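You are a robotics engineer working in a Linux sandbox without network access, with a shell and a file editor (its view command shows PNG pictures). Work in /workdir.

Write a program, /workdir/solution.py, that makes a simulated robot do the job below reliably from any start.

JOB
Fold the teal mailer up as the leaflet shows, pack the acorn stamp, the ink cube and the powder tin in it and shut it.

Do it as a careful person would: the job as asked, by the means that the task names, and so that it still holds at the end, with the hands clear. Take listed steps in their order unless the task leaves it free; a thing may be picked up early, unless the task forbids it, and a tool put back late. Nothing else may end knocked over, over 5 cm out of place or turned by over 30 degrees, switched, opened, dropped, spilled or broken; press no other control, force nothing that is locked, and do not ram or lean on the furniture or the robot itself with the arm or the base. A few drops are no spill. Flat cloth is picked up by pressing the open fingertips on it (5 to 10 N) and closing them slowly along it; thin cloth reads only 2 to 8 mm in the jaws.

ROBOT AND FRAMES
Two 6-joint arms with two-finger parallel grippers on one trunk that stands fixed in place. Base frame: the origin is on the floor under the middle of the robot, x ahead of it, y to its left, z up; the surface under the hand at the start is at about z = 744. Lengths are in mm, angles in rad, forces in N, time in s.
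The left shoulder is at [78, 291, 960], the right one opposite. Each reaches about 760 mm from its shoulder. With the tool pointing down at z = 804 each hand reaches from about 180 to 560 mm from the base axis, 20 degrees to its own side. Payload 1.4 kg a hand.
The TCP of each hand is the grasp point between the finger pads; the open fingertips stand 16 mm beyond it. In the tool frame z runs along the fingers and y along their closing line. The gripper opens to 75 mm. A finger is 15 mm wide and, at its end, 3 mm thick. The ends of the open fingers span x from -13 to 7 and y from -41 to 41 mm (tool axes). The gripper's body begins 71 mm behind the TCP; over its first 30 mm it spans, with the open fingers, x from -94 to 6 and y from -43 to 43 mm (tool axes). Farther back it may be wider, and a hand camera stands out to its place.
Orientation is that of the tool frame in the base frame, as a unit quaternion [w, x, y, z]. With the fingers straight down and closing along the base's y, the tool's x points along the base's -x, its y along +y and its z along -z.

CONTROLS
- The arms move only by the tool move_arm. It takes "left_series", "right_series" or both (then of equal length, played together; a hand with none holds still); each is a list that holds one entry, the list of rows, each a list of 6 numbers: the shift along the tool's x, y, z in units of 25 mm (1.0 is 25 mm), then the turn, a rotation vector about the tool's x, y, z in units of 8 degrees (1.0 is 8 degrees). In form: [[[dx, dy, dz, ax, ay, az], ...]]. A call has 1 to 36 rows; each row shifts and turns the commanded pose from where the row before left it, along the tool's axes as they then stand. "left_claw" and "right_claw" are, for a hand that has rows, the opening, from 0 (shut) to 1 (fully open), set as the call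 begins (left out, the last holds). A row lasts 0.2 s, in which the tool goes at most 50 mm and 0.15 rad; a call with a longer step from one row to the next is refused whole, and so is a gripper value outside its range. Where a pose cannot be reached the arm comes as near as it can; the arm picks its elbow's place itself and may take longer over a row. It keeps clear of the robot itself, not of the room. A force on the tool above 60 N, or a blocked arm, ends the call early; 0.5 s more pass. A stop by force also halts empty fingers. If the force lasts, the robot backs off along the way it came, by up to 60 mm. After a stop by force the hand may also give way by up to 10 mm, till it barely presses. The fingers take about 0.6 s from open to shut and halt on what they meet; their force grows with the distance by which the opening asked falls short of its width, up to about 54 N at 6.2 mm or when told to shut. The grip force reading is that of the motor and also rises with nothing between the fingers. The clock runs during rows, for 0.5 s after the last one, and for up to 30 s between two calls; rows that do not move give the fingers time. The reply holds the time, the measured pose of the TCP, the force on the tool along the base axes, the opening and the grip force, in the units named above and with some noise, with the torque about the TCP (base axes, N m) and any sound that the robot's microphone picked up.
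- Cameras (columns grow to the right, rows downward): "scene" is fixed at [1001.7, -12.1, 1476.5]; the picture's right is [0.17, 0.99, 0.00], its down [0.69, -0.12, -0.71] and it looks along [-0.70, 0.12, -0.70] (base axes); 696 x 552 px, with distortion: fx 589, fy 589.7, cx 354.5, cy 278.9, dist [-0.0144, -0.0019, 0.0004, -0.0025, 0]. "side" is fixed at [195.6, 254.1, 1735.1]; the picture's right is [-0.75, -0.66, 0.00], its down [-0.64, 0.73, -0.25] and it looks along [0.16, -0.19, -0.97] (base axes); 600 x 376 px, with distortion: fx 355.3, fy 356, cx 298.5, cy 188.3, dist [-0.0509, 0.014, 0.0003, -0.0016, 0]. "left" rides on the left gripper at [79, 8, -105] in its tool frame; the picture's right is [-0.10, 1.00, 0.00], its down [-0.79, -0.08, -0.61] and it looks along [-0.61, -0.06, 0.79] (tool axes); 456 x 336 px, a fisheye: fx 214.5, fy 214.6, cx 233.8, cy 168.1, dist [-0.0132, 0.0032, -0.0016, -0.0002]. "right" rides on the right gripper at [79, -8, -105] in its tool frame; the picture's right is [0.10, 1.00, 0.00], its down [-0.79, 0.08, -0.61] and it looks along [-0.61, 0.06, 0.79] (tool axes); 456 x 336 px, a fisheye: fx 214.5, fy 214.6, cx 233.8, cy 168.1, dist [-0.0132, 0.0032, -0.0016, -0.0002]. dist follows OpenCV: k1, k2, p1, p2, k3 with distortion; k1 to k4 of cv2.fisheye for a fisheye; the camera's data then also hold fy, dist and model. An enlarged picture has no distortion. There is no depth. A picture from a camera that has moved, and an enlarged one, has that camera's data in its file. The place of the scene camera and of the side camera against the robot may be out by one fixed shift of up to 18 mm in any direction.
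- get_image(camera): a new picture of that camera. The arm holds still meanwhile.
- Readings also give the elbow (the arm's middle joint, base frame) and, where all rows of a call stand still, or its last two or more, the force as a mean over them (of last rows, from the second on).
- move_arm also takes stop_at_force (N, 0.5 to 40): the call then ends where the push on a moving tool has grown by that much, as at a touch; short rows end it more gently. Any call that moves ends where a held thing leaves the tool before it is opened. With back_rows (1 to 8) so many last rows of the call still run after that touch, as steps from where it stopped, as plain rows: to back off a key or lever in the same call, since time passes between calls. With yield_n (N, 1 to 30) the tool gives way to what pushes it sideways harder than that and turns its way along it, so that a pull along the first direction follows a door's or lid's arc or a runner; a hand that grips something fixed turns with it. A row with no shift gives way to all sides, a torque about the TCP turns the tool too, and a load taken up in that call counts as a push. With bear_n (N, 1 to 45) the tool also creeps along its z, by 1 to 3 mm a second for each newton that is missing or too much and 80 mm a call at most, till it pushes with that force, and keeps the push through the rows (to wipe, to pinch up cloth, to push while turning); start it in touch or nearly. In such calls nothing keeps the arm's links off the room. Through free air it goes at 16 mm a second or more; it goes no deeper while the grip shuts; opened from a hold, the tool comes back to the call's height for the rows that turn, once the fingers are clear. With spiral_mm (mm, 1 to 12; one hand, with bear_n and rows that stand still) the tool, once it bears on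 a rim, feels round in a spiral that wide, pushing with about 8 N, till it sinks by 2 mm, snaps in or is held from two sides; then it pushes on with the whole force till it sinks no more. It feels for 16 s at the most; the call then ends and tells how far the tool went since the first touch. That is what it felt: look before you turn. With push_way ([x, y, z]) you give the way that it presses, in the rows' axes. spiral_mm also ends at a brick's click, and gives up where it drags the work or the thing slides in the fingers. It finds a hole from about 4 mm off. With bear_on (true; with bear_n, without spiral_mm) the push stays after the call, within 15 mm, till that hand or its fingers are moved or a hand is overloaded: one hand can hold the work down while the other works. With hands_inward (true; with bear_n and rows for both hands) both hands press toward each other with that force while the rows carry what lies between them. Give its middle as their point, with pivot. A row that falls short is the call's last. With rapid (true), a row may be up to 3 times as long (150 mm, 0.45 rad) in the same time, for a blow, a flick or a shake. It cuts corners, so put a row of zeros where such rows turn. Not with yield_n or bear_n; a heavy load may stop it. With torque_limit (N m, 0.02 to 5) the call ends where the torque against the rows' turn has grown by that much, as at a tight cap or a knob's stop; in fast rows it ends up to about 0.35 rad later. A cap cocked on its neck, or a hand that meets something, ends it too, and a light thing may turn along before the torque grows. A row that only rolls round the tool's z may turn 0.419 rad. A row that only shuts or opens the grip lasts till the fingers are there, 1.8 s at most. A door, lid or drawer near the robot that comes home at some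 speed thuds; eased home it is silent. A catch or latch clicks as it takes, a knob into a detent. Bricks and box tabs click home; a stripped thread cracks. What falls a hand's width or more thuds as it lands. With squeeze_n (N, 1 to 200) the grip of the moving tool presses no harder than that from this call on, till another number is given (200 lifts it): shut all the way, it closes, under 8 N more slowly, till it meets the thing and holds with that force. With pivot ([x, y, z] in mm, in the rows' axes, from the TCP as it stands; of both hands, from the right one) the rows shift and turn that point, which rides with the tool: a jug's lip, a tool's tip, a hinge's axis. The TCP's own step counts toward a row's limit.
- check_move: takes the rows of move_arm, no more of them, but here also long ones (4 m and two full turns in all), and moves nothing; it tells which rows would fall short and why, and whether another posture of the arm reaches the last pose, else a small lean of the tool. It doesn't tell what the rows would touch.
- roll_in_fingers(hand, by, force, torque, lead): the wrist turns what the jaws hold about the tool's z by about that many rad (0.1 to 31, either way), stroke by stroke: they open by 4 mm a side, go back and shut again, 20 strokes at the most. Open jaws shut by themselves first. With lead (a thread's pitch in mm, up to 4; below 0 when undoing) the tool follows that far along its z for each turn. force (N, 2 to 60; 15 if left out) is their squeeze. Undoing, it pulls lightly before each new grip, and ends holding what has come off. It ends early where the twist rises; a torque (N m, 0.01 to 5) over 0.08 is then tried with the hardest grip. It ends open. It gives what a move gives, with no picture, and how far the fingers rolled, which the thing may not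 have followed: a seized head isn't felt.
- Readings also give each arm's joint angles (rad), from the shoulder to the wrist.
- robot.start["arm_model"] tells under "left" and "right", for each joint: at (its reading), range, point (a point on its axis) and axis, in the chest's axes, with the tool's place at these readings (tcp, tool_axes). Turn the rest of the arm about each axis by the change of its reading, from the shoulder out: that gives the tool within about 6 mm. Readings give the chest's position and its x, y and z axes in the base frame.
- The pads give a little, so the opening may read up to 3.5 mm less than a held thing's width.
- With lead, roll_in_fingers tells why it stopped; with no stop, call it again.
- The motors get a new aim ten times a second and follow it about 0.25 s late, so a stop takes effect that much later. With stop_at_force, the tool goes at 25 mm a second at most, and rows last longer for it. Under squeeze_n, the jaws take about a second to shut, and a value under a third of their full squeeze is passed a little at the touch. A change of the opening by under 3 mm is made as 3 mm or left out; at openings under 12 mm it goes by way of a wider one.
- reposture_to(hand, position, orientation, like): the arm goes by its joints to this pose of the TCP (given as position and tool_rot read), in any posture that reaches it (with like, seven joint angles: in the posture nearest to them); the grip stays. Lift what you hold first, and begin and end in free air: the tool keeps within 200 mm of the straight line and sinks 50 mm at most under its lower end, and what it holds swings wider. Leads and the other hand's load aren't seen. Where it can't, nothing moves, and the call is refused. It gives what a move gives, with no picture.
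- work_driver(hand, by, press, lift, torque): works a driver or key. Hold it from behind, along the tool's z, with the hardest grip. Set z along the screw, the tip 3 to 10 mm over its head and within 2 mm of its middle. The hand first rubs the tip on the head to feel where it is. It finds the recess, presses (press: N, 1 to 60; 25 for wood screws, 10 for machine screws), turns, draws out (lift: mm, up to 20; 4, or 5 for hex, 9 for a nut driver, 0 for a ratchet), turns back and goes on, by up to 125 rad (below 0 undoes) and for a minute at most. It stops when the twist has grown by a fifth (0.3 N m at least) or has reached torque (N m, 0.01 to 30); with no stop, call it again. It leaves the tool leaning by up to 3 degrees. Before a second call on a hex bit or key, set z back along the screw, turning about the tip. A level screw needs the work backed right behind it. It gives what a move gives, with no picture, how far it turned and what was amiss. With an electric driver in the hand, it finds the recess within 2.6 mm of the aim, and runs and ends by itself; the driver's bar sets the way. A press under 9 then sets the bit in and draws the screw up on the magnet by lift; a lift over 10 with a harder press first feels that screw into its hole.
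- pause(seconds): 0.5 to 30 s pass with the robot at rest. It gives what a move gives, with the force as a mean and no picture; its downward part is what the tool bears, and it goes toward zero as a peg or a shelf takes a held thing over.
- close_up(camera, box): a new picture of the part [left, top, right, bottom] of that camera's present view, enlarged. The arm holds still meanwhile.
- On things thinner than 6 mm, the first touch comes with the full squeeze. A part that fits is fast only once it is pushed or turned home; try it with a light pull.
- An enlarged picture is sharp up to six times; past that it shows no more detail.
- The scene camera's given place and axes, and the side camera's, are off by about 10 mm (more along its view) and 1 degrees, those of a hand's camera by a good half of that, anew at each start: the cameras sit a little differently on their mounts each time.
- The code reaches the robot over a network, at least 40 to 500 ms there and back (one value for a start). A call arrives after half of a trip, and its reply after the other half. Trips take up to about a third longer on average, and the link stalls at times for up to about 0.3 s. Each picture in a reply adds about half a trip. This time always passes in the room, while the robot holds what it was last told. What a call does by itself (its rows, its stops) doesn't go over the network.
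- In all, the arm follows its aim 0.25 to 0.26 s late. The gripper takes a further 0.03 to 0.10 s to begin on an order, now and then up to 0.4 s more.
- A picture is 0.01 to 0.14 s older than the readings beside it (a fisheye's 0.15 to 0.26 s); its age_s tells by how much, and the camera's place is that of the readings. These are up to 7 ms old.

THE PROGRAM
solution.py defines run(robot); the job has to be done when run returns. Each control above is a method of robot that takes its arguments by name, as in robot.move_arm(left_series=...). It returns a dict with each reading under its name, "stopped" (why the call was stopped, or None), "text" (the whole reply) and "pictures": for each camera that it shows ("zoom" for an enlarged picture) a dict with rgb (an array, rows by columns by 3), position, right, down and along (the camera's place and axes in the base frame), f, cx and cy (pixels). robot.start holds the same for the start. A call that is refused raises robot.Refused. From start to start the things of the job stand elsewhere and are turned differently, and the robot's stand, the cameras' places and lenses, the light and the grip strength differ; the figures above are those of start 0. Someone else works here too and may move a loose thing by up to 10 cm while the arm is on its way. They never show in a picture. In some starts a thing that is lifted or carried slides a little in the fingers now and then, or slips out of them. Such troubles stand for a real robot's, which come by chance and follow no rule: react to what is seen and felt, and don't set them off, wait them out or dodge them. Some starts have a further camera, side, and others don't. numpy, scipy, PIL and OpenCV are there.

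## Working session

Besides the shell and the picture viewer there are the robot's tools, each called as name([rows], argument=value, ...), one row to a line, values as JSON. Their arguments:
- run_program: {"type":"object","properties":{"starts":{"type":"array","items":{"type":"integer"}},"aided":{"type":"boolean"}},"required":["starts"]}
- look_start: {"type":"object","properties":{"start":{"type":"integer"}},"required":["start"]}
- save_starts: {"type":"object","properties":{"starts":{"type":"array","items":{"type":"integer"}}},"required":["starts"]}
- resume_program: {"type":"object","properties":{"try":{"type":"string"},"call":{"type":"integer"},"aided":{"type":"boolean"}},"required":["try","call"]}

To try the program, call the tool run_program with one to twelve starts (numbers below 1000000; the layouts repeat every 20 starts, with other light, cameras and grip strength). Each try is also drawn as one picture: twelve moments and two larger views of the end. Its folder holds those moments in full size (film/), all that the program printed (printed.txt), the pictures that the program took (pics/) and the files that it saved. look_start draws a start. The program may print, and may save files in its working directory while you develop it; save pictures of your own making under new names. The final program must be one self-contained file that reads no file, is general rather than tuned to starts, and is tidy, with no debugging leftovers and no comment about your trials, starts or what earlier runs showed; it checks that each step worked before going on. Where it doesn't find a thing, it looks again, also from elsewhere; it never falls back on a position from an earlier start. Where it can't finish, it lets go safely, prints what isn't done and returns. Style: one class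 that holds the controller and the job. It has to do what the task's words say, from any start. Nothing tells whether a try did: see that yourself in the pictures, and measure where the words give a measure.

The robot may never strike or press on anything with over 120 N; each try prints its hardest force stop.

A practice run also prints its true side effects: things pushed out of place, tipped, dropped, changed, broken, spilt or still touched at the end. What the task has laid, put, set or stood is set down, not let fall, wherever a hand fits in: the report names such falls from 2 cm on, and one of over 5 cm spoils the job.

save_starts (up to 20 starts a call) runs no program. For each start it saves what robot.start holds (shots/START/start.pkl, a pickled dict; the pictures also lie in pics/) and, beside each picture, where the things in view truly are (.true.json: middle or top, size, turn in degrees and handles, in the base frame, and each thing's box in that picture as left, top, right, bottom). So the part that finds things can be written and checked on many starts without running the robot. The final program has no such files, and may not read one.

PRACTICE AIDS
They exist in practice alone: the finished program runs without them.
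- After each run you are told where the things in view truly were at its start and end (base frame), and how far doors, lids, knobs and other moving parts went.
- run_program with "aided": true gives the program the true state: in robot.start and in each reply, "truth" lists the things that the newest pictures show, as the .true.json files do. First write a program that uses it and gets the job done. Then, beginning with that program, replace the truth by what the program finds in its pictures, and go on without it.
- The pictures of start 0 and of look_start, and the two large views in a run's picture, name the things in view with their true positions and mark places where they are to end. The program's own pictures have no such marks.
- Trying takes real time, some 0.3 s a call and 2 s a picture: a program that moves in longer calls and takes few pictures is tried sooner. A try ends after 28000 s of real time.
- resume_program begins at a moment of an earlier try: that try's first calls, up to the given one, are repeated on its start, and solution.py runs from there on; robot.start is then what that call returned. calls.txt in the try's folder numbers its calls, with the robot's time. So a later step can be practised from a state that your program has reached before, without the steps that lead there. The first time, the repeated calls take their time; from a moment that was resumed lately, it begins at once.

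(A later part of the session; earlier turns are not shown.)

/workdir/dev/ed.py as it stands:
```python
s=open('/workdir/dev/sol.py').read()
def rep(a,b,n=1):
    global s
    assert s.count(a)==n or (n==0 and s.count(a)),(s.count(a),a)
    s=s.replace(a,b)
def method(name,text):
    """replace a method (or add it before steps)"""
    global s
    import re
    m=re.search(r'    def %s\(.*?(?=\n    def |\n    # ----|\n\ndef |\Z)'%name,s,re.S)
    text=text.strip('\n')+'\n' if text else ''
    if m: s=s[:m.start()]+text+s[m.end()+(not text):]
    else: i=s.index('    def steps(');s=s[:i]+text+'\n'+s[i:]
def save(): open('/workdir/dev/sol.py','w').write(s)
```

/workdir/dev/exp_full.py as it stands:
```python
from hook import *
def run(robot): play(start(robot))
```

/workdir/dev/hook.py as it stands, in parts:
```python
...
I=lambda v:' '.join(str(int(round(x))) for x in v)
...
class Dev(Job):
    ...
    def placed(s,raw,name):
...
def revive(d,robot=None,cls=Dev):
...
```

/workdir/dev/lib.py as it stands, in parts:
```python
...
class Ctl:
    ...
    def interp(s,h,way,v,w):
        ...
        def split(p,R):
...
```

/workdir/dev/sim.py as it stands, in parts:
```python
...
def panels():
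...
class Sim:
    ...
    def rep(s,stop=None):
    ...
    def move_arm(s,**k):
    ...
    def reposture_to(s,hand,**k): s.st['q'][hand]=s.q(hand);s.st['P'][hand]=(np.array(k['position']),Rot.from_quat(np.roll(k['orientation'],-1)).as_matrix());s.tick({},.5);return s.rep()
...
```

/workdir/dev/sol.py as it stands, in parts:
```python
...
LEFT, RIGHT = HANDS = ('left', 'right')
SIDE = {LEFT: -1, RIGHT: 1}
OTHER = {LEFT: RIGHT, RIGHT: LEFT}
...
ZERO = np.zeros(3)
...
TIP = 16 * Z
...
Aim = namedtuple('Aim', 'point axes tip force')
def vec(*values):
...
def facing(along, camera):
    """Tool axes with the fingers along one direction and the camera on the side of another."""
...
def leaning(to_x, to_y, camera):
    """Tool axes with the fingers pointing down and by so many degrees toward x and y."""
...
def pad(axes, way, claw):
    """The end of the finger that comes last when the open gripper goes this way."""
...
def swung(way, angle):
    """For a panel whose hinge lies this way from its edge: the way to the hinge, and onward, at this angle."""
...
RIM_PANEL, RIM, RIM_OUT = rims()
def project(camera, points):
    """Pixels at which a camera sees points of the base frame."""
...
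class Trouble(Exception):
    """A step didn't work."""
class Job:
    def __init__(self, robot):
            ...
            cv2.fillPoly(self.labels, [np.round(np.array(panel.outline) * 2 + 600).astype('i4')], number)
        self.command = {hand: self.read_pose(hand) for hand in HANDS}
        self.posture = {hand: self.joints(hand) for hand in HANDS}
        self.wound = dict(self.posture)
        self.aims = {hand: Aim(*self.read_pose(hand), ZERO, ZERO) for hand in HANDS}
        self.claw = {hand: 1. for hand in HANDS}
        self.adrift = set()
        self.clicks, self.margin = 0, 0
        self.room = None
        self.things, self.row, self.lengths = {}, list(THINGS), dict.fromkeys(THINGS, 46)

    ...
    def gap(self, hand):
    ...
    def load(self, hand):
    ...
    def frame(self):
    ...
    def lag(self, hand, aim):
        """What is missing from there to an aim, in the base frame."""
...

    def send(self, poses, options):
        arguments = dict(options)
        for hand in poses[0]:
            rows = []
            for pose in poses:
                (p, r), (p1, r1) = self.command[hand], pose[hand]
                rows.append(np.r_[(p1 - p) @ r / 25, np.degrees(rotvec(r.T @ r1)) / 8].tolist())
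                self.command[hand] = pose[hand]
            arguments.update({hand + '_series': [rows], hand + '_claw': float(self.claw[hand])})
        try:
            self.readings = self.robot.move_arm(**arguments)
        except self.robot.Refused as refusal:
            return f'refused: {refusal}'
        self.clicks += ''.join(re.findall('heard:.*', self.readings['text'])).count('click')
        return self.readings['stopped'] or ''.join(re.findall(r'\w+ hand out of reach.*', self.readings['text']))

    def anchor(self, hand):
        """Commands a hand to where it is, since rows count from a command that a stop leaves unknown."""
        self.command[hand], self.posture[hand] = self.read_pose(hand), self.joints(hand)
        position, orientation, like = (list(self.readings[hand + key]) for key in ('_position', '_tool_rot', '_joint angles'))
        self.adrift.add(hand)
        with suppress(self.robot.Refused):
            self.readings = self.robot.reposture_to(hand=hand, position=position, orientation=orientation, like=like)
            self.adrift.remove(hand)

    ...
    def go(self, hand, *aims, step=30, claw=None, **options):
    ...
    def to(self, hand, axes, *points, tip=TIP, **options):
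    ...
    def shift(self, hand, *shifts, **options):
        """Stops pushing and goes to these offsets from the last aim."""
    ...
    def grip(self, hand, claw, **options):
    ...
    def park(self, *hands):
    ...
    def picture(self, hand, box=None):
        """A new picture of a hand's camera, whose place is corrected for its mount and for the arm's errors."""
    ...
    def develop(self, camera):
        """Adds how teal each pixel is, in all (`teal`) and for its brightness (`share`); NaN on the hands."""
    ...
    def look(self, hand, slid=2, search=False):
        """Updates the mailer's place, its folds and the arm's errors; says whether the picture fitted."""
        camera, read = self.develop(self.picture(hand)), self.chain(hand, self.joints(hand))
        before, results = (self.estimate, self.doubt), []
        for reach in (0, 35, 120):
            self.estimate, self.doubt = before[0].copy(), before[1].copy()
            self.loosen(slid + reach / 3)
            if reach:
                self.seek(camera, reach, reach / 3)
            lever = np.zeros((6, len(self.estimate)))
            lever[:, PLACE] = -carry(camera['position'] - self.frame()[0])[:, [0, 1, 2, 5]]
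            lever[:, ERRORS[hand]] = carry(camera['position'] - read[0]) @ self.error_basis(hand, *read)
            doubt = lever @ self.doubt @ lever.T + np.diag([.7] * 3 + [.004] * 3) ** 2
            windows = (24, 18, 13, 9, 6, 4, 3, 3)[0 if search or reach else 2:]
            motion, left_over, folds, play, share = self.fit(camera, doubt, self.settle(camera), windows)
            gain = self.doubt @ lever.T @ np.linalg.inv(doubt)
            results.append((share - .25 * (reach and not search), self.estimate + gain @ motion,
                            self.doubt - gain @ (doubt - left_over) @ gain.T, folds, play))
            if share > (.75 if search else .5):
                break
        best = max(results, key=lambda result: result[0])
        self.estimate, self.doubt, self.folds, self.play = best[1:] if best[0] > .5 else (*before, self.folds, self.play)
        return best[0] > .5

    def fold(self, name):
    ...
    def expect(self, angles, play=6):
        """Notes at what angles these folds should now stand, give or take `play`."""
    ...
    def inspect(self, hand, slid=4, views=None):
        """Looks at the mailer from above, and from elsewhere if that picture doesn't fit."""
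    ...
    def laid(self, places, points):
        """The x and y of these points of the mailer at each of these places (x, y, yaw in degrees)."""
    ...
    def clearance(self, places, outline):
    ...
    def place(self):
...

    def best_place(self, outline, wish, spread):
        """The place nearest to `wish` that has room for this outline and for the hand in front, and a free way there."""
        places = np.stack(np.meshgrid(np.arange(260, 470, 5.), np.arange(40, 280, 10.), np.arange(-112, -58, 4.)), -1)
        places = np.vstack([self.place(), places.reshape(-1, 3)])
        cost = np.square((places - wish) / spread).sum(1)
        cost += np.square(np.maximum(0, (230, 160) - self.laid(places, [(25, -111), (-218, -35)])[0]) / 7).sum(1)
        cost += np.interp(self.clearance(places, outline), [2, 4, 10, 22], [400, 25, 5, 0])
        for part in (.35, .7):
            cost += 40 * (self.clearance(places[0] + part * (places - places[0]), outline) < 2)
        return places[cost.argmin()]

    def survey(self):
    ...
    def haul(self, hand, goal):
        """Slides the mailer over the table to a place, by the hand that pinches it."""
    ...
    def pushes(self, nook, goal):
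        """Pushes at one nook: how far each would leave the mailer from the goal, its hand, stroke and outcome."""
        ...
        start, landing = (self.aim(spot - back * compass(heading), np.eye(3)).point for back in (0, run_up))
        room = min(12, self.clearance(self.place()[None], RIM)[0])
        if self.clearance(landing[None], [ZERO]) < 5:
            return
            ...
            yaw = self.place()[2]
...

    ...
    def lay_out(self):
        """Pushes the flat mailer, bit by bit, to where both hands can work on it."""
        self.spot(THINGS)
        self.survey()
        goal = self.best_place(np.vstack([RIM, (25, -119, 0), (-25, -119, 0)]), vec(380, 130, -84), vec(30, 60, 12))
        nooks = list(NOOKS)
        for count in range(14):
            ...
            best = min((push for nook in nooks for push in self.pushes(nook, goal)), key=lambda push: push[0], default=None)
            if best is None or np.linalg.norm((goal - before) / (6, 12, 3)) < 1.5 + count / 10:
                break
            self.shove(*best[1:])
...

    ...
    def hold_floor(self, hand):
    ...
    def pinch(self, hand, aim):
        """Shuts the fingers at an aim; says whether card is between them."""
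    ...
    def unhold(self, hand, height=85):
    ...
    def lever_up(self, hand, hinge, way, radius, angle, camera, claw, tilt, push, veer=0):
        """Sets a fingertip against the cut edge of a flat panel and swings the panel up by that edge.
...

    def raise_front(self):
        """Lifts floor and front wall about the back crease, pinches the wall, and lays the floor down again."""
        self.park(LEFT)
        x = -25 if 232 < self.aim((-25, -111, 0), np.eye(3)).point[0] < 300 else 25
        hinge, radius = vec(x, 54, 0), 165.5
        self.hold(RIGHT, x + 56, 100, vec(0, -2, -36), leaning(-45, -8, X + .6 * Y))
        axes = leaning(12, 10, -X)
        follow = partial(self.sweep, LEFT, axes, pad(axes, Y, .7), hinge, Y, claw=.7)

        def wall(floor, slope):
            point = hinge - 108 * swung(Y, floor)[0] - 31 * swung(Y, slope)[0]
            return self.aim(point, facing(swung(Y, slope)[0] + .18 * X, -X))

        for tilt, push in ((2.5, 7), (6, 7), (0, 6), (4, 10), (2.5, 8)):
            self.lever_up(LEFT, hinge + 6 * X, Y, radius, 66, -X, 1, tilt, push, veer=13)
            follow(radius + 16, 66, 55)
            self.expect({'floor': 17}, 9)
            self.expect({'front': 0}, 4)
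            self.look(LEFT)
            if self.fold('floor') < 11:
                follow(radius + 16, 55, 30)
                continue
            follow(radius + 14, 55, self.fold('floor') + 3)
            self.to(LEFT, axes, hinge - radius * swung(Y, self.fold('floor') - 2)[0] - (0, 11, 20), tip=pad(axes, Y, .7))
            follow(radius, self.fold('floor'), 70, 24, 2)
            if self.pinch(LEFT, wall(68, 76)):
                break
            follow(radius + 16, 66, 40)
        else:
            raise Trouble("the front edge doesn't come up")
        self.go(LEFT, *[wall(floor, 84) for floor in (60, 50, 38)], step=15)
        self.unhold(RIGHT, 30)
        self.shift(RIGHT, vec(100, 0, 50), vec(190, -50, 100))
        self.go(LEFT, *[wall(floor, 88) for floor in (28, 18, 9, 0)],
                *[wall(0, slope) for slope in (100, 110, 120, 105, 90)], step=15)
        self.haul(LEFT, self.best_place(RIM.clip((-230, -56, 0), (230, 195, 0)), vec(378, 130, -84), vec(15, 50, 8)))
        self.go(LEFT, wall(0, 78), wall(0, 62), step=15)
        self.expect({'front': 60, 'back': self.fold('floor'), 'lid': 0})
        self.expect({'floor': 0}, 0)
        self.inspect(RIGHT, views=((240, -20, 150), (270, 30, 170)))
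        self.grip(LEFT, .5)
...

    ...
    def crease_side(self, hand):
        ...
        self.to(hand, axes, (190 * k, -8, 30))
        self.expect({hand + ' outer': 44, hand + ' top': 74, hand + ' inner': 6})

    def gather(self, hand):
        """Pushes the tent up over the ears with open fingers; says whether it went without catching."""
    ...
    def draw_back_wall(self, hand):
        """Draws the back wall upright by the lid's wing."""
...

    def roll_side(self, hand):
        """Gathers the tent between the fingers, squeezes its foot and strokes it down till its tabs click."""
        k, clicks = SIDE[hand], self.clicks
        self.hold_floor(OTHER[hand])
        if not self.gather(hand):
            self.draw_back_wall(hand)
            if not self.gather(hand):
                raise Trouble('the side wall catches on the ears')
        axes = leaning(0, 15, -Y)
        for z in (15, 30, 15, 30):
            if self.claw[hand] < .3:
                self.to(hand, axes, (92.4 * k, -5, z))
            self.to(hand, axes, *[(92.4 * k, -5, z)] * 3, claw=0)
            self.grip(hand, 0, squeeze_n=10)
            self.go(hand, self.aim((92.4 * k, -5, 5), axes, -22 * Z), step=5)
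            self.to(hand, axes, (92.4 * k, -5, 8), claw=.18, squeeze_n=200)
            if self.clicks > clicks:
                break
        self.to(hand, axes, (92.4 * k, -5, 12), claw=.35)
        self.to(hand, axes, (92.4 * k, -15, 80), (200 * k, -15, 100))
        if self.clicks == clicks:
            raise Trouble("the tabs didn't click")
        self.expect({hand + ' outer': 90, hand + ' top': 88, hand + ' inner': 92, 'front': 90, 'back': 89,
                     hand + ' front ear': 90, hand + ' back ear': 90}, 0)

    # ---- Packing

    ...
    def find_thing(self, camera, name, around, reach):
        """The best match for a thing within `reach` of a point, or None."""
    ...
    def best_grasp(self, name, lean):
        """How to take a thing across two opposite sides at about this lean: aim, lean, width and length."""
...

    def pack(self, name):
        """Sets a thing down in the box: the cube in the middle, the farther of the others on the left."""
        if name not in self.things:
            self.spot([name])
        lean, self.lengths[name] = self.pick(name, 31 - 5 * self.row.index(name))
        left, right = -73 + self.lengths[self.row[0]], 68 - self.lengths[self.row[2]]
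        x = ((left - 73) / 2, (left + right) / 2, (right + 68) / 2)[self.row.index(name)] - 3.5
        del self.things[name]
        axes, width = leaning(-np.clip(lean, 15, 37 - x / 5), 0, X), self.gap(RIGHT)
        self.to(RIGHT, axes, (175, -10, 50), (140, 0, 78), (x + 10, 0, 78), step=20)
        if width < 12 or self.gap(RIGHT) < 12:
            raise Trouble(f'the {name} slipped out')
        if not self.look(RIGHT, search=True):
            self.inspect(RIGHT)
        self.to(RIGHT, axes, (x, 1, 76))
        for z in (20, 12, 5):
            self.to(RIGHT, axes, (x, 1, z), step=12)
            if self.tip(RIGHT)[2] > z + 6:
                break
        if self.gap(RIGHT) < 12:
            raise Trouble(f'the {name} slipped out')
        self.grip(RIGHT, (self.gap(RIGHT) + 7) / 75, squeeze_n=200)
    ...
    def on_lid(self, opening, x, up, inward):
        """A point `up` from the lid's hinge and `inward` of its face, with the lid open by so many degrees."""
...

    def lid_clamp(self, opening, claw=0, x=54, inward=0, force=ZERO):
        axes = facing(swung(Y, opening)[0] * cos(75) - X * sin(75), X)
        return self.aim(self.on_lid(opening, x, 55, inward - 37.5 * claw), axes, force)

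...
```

View /workdir/v/a.png

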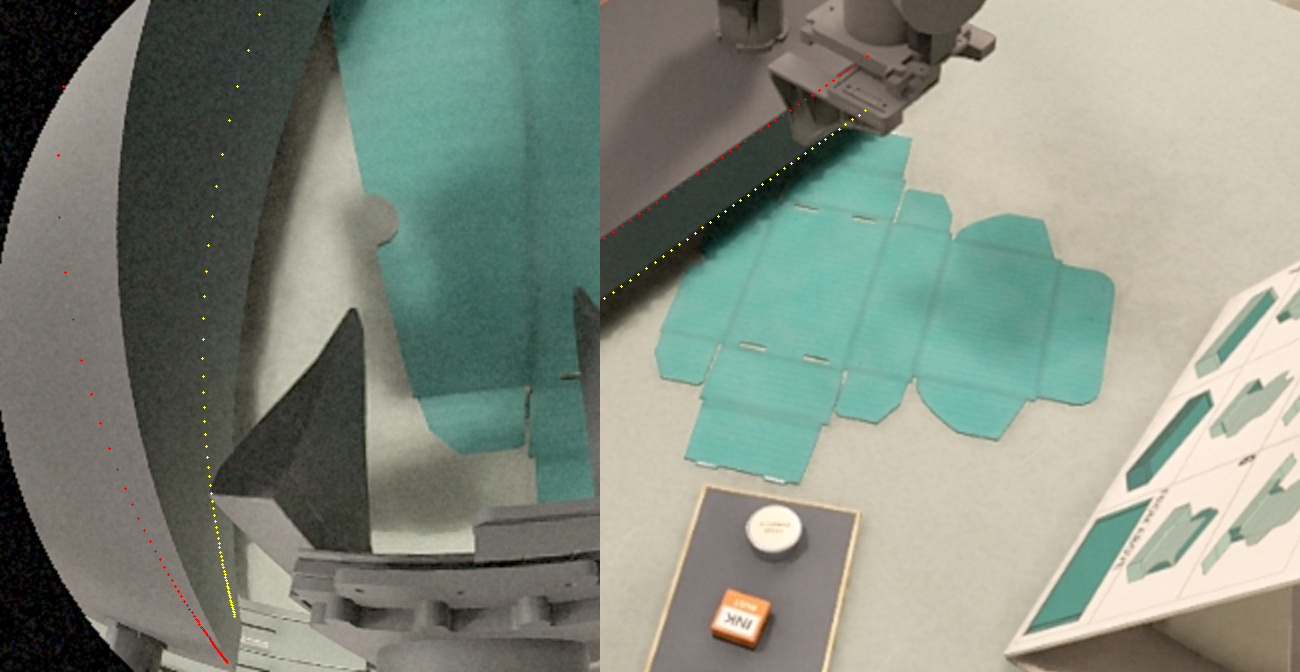

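```bash
cd /workdir && cat > dev/t_x.py <<'E'
from hook import *
pre,raw,a,truth=pickle.load(open(f'/workdir/runs/073_start84/look020.pkl','rb'));j=revive(pickle.loads(pre));c=j.placed(raw,a[0])
for px,zs in(((59,107),(840,850,860)),((131,100),(770,780,790))):
    for z in zs: print(z,least_squares(lambda p:project(c,vec(*p,z))-px,[150,150]).x,end='; ')
    print()
print(j.place(),truth['']['centre'],truth['']['yaw'])
for r in ('073_start84','071_start64','073_start81','073_start70','073_start75'):
    f=sorted(glob.glob(f'/workdir/runs/{r}/ck_*'),key=lambda s:int(s.split('_')[-2]))[1];j=revive(pickle.load(open(f,'rb')));print(r,I(j.place()),I(j.truth['']['centre']))
    for yaw in(-60,-68,-76,-84):
        t=''
        for y in range(90,300,30):
            P=np.array([(x,y,yaw) for x in np.arange(260,400,2.)]);ok=j.clearance(P,RIM)>=8
            if ok.any(): p=P[ok][-1];t+=f' | y{y} X{p[0]:.0f} min{j.laid(p[None],RIM)[0].min():.0f} tip{j.laid(p[None],[(25,-111)])[0].min():.0f}'
        print('  ',yaw,t)
    if r.endswith('84'):
        im=np.clip(j.room*4,0,255).astype('u1');im=cv2.cvtColor(im,cv2.COLOR_GRAY2BGR)
        for x,y in zip(*[v[0] for v in j.laid(j.place()[None],RIM)]): cv2.circle(im,(int((y+300)/2),int((x-130)/2)),1,(0,0,255),-1)
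        cv2.imwrite('/workdir/v/a.png',im[::-1,::-1])
E
cd dev; python t_x.py
```

```text
840 [145.1 147.1]; 850 [152.9 153.7]; 860 [160.7 160.2]; 
770 [150.7 122.7]; 780 [153.7 127.6]; 790 [156.7 132.4]; 
[289.8 173.6 -59.8] [288.0, 177.0, 749.0] -59.0
073_start84 282 173 -60 251 174 749
   -60  | y180 X274 min121 tip190 | y210 X278 min125 tip194 | y240 X270 min117 tip186 | y270 X268 min115 tip184
   -68  | y180 X268 min124 tip174 | y210 X274 min130 tip180 | y240 X270 min126 tip176 | y270 X262 min118 tip168
   -76  | y180 X270 min137 tip168 | y210 X274 min141 tip172 | y240 X270 min137 tip168 | y270 X268 min135 tip166
   -84  | y180 X276 min156 tip168 | y210 X276 min156 tip168 | y240 X270 min150 tip162 | y270 X266 min146 tip158
071_start64 276 184 -62 251 174 749
   -60  | y180 X276 min123 tip192 | y210 X286 min133 tip202 | y240 X280 min127 tip196 | y270 X280 min127 tip196
   -68  | y180 X274 min130 tip180 | y210 X282 min138 tip188 | y240 X278 min134 tip184 | y270 X272 min128 tip178
   -76  | y180 X272 min139 tip170 | y210 X282 min149 tip180 | y240 X280 min147 tip178 | y270 X274 min141 tip172
   -84  | y180 X282 min162 tip174 | y210 X286 min166 tip178 | y240 X280 min160 tip172 | y270 X278 min158 tip170
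073_start81 344 135 -85 273 65 748
   -60  | y120 X352 min199 tip268 | y150 X350 min197 tip266 | y180 X344 min191 tip260 | y210 X346 min193 tip262 | y240 X360 min207 tip276 | y270 X376 min223 tip292
   -68  | y120 X346 min202 tip252 | y150 X344 min200 tip250 | y180 X342 min198 tip248 | y210 X336 min192 tip242 | y240 X336 min192 tip242 | y270 X346 min202 tip252
   -76  | y90 X308 min175 tip206 | y120 X344 min211 tip242 | y150 X342 min209 tip240 | y180 X340 min207 tip238 | y210 X338 min205 tip236 | y240 X334 min201 tip232 | y270 X332 min199 tip230
   -84  | y90 X330 min210 tip222 | y120 X350 min230 tip242 | y150 X348 min228 tip240 | y180 X344 min224 tip236 | y210 X342 min222 tip234 | y240 X340 min220 tip232 | y270 X336 min216 tip228
073_start70 307 87 -71 282 106 736
   -60 
   -68  | y90 X306 min162 tip212
   -76  | y90 X308 min175 tip206 | y120 X302 min169 tip200
   -84  | y90 X304 min184 tip196 | y120 X298 min178 tip190
073_start75 335 191 -76 312 124 735
   -60  | y90 X344 min191 tip260 | y120 X350 min197 tip266 | y150 X356 min203 tip272 | y180 X360 min207 tip276 | y210 X364 min211 tip280 | y240 X370 min217 tip286 | y270 X378 min225 tip294
   -68  | y90 X334 min190 tip240 | y120 X334 min190 tip240 | y150 X340 min196 tip246 | y180 X346 min202 tip252 | y210 X350 min206 tip256 | y240 X356 min212 tip262 | y270 X360 min216 tip266
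   -76  | y90 X320 min187 tip218 | y120 X332 min199 tip230 | y150 X330 min197 tip228 | y180 X336 min203 tip234 | y210 X342 min209 tip240 | y240 X346 min213 tip244 | y270 X352 min219 tip250
   -84  | y90 X310 min190 tip202 | y120 X320 min200 tip212 | y150 X334 min214 tip226 | y180 X332 min212 tip224 | y210 X336 min216 tip228 | y240 X342 min222 tip234 | y270 X348 min228 tip240
```

View /workdir/v/a.png

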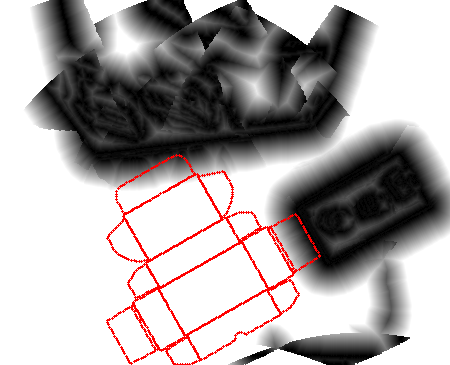

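```bash
cd /workdir && cp dev/exp_full.py dev/exp.py
cd dev && cat > e1.py <<'E'
from ed import *
method('best_place','''
    def cramp(self, places):
        """By how much the base plate would be in the way of the hand in front, or of the rising panels."""
        x = self.laid(places, [(25, -111), (-118, -108), (-143, -94), (-218, -48)])[0]
        return (vec(40, 0, 0, 0) + self.plate - x).max(1).clip(0)

    def best_place(self, outline, wish, spread):
        """The place nearest to `wish` that has room for this outline and for the hand in front, and a free way there."""
        places = np.stack(np.meshgrid(np.arange(262, 470, 4.), np.arange(40, 280, 10.), np.arange(-112, -58, 4.)), -1)
        places = np.vstack([self.place(), places.reshape(-1, 3)])
        core = outline.clip(None, (230, 243, 0))
        cost = np.square((places - wish) / spread).sum(1) + 3 * self.cramp(places) ** 2
        cost += np.square(self.cramp(places - 30 * X) / 7)
        cost += np.interp(self.clearance(places, core), [2, 4], [300, 0])
        cost += np.interp(self.clearance(places, outline), [4, 10, 22], [35, 7, 0])
        for part in (.35, .7):
            cost += 40 * (self.clearance(places[0] + part * (places - places[0]), core) < 2)
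        return places[cost.argmin()]
''')
rep("        self.room = None\n","        self.room, self.plate = None, 158\n")
rep("room = min(12, self.clearance(self.place()[None], RIM)[0])","room = min(12, *self.clearance(np.array([self.place(), goal]), RIM))")
rep('''        self.spot(THINGS)
        self.survey()
        goal = self.best_place(np.vstack([RIM, (25, -119, 0), (-25, -119, 0)]), vec(380, 130, -84), vec(30, 60, 12))
''','''        if self.room is None:
            self.spot(THINGS)
            self.survey()
        goal = self.best_place(np.vstack([RIM, (25, -119, 0), (-25, -119, 0)]), vec(380, 130, -84), vec(30, 60, 12))
''')
rep('''            if best is None or np.linalg.norm((goal - before) / (6, 12, 3)) < 1.5 + count / 10:
''','''            miss = np.linalg.norm((goal - before) / (6, 12, 3)) + self.cramp(before[None])[0] / 3
            if best is None or miss < 1.5 + count / 10:
''')
method('raise_front','''
    def raise_front(self):
        """Lifts floor and front wall about the back crease, pinches the wall, and lays the floor down again."""
        if self.cramp(self.place()[None]) > 7:
            self.lay_out()
        self.park(LEFT)
        x = -25 if 232 < self.aim((-25, -111, 0), np.eye(3)).point[0] < 300 else 25
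        hinge, radius, axes = vec(x, 54, 0), 165.5, leaning(12, 10, -X)
        hold_back = partial(self.hold, RIGHT, x + 56, 100, vec(0, -3, -36), leaning(-45, -8, X + .6 * Y))
        follow = partial(self.sweep, LEFT, axes, pad(axes, Y, .7), hinge, Y, claw=.7)

        def wall(floor, slope):
            point = hinge - 108 * swung(Y, floor)[0] - 31 * swung(Y, slope)[0]
            return self.aim(point, facing(swung(Y, slope)[0] + .18 * X, -X))

        hold_back()
        for tilt, push in ((2.5, 7), (5, 7), (1, 6), (3.5, 10)):
            self.lever_up(LEFT, hinge + 6 * X, Y, radius, 66, -X, 1, tilt, push, veer=13)
            follow(radius + 16, 66, 55)
            self.expect({'floor': 17}, 9)
            self.expect({'front': 0}, 4)
            self.look(LEFT)
            if self.fold('floor') < 11:
                follow(radius + 16, 55, 30)
                continue
            follow(radius + 14, 55, self.fold('floor') + 3)
            self.to(LEFT, axes, hinge - radius * swung(Y, self.fold('floor') - 2)[0] - (0, 11, 20), tip=pad(axes, Y, .7))
            follow(radius, self.fold('floor'), 70, 24, 2)
            if self.pinch(LEFT, wall(68, 76)):
                break
            follow(radius + 16, 66, 40)
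        else:
            self.plate += 7
            raise Trouble("the front edge doesn't come up")
        for again in (False, True):
            if again:
                hold_back()
                self.go(LEFT, *[wall(floor, 70 + floor / 2) for floor in (10, 25, 40, 55, 72)], step=15)
            self.go(LEFT, *[wall(floor, 84) for floor in (60, 50, 38)], step=15)
            self.unhold(RIGHT, 30)
            self.shift(RIGHT, vec(100, 0, 50), vec(190, -50, 100))
            self.haul(LEFT, self.place() - 14 * self.frame()[1][:, 1])
            self.go(LEFT, *[wall(floor, 88) for floor in (28, 18, 9, 0)],
                    *[wall(0, slope) for slope in (100, 110, 120, 105, 90)], step=15)
            self.haul(LEFT, self.best_place(RIM.clip((-230, -56, 0), (230, 195, 0)), vec(378, 130, -84), vec(15, 50, 8)))
            self.go(LEFT, wall(0, 78), wall(0, 62), step=15)
            self.expect({'front': 60, 'back': 22, 'lid': 0})
            self.expect({'floor': 0}, 0)
            self.inspect(RIGHT, views=((240, -20, 150), (270, 30, 170)))
            if self.fold('back') + .6 * self.fold('lid') > 14:
                break
        self.grip(LEFT, .5)
        self.shift(LEFT, vec(0, -22, 48), vec(-30, -10, 110), vec(-220, 30, 130))
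''')
rep("share - .25 * (reach and not search)","share - reach / (5000 if search else 500)")
rep("def lid_clamp(self, opening, claw=0, x=54,","def lid_clamp(self, opening, claw=0, x=57,")
rep("self.on_lid(opening, x, 55, inward","self.on_lid(opening, x, 48, inward")
rep('''        self.expect({hand + ' outer': 44, hand + ' top': 74, hand + ' inner': 6})
''','''        self.expect({hand + ' outer': 44, hand + ' top': 74, hand + ' inner': 6})
        self.clicks = 0
''')
method('roll_side','''
    def roll_side(self, hand):
        """Gathers the tent between the fingers, squeezes its foot and strokes it down till its tabs click."""
        k, axes = SIDE[hand], leaning(0, 15, -Y)
        if not self.clicks:
            self.hold_floor(OTHER[hand])
            if not self.gather(hand):
                self.draw_back_wall(hand)
                if not self.gather(hand):
                    raise Trouble('the side wall catches on the ears')
            for z in (15, 30, 15, 30):
                if self.claw[hand] < .3:
                    self.to(hand, axes, (92.4 * k, -5, z))
                self.to(hand, axes, *[(92.4 * k, -5, z)] * 3, claw=0)
                self.grip(hand, 0, squeeze_n=10)
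                self.go(hand, self.aim((92.4 * k, -5, 5), axes, -22 * Z), step=5)
                self.to(hand, axes, (92.4 * k, -5, 8), claw=.18, squeeze_n=200)
                if self.clicks:
                    break
            self.to(hand, axes, (92.4 * k, -5, 12), claw=.35)
            self.to(hand, axes, (92.4 * k, -15, 80), (200 * k, -15, 100))
        if not self.clicks:
            raise Trouble("the tabs didn't click")
        self.expect({hand + ' outer': 90, hand + ' top': 88, hand + ' inner': 92, 'front': 90, 'back': 89,
                     hand + ' front ear': 90, hand + ' back ear': 90}, 0)
''')
rep('''            self.readings = self.robot.move_arm(**arguments)
        except self.robot.Refused as refusal:
            return f'refused: {refusal}'
        self.clicks += ''.join(re.findall('heard:.*', self.readings['text'])).count('click')
''','''            self.take_in(self.robot.move_arm(**arguments))
        except self.robot.Refused as refusal:
            return f'refused: {refusal}'
''')
rep("self.readings = self.robot.reposture_to(hand=hand, position=position, orientation=orientation, like=like)","self.take_in(self.robot.reposture_to(hand=hand, position=position, orientation=orientation, like=like))")
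rep('''    def send(self''','''    def take_in(self, reply):
        self.readings = reply
        self.clicks += ''.join(re.findall('heard:.*', reply['text'])).count('click')

    def send(self''')
method('spot','''
    def scan(self, names):
        """Looks over the table for these things, from as many places as it takes; says whether all were seen."""
        found = {}
        for x, y, lean in ((430, -200, -5), (500, -250, 22), (340, -130, -15), (500, -80, 25), (360, -330, -12)):
            self.go(RIGHT, Aim(vec(x, y, self.frame()[0][2] + 150), leaning(lean, 0, -X), TIP, ZERO), claw=1)
            camera = self.develop(self.picture(RIGHT))
            for name in names:
                thing = self.find_thing(camera, name, (x + 10, y), 260)
                if thing and (name not in found or thing.match > found[name].match):
                    found[name] = thing
            if all(name in found and found[name].match > .6 for name in names):
                break
        self.things.update(found)
        return len(found) == len(names)

    def spot(self, names):
        if not (self.scan(names) or self.scan(names)):
            raise Trouble(f"the {' or the '.join(names)} isn't in view")
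''')
method('pick','''
    def pick(self, name, wish):
        """Takes a thing up, once a look from just above shows it where it was thought to be. Gives the lean."""
        for _ in range(10):
            thought, aim = self.things[name], self.best_grasp(name, wish)[0]
            self.go(RIGHT, aim._replace(point=aim.point + 52 * Z), claw=1, squeeze_n=200)
            seen = self.find_thing(self.develop(self.picture(RIGHT)), name, thought.foot, 150)
            if seen is None:
                self.spot([name])
                continue
            self.things[name] = seen
            if np.linalg.norm(seen.foot - thought.foot) > 15:
                continue
            aim, lean, width, self.lengths[name] = self.best_grasp(name, wish)
            self.go(RIGHT, aim._replace(point=aim.point + 40 * Z), claw=min(1, (width + 20) / 75))
            self.go(RIGHT, aim, step=10)
            self.grip(RIGHT, 0, squeeze_n=18)
            if abs(self.gap(RIGHT) - width + 2) > 10:
                self.grip(RIGHT, 1)
            self.shift(RIGHT, 42 * Z, step=15)
            if 12 < self.gap(RIGHT) < 65:
                return lean
        raise Trouble(f"the {name} doesn't stay between the fingers")

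    def set_down(self, x, axes):
        """Lowers the held thing till it stands on the box's floor; says whether it stayed in the fingers so long."""
        self.to(RIGHT, axes, (x + 10, 0, 78), step=20)
        if not self.look(RIGHT, search=True):
            self.inspect(RIGHT)
        self.to(RIGHT, axes, (x, 1, 76))
        for z in (20, 12, 5):
            if self.gap(RIGHT) > 12 and self.lag(RIGHT, self.aims[RIGHT])[2] > -6:
                self.to(RIGHT, axes, (x, 1, z), step=12)
        held = self.gap(RIGHT) > 12
        self.grip(RIGHT, (self.gap(RIGHT) + 7) / 75, squeeze_n=200)
        self.to(RIGHT, axes, (x + 5, 1, 85), step=15)
        self.to(RIGHT, axes, (175, -10, 100))
        return held
''')
method('pack','''
    def pack(self, name):
        """Sets a thing down in the box: the cube in the middle, the farther of the others on the left."""
        slot = self.row.index(name)
        for _ in range(5):
            lean = self.pick(name, 31 - 5 * slot)
            left, right = -73 + self.lengths[self.row[0]], 68 - self.lengths[self.row[2]]
            x = ((left - 73) / 2, (left + right) / 2, (right + 68) / 2)[slot] - 3.5
            axes = leaning(-np.clip(lean, 15, 37 - x / 5), 0, X)
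            self.to(RIGHT, axes, (175, -10, 50), (140, 0, 78), step=20)
            if self.gap(RIGHT) < 12:
                self.spot([name])
            elif self.set_down(x, axes) or not self.scan([name]) or self.inside(self.things[name].foot):
                del self.things[name]
                return
        raise Trouble(f'the {name} keeps slipping out')

    def inside(self, point):
        origin, turn = self.frame()
        return (abs((point - origin) @ turn)[:2] < (92, 54)).all()
''')
save()
E
python e1.py; sed -n 1,200p sim.py | grep -n "room\|argv\|def \|environ" | head -40
```

```text
7:def rect(a,b,c,d): return [(a,c),(b,c),(b,d),(a,d)]
8:def panels():
22:PAN=panels();MU=os.environ.get('MU','.45')
23:def mesh(A,pts): A.append(f'<mesh name="m{len(A)}" vertex="{S(pts)}"/>');return f'type="mesh" mesh="m{len(A)-1}"'
24:def build(arms,x,y,yaw,z,items):
26:    def pan(n):
54:    def __init__(s,x,y,yaw,z=737,start=14,verbose=True):
63:    def q(s,h): return s.d.qpos[s.ja[h]]+s.A[h].at
64:    def force(s,h):
66:    def tick(s,q1,T=.2):
88:    def pinched(s,h):
94:    def rep(s,stop=None):
98:        def thing(n,b): R=b.xmat.reshape(3,3);return dict(name=n,centre=list(b.xpos*1e3),yaw=np.degrees(np.arctan2(R[1,0],R[0,0])),tilt=np.degrees(np.arccos(min(1,R[2,2]))))
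101:    def move_arm(s,**k):
124:    def reposture_to(s,hand,**k): s.st['q'][hand]=s.q(hand);s.st['P'][hand]=(np.array(k['position']),Rot.from_quat(np.roll(k['orientation'],-1)).as_matrix());s.tick({},.5);return s.rep()
125:    def flush(s):
127:    def pause(s,seconds): s.tick({},seconds);return s.rep()
128:    def get_image(s,**k): return dict(s.rep(),pictures=dict(s.base['pictures'],zoom=s.base['pictures']['scene']))
130:    def draw(s,az=-60,el=25,W=520,span=520):
146:    def shot(s,tag='',views=((-60,25),),**k):
148:    def dump(s): return dict(st=s.st,qpos=s.d.qpos.copy(),time=s.d.time)
149:    def load(s,k): s.st=k['st'];s.d.qpos[:]=k['qpos'];s.d.time=k['time'];s.tick({})
```

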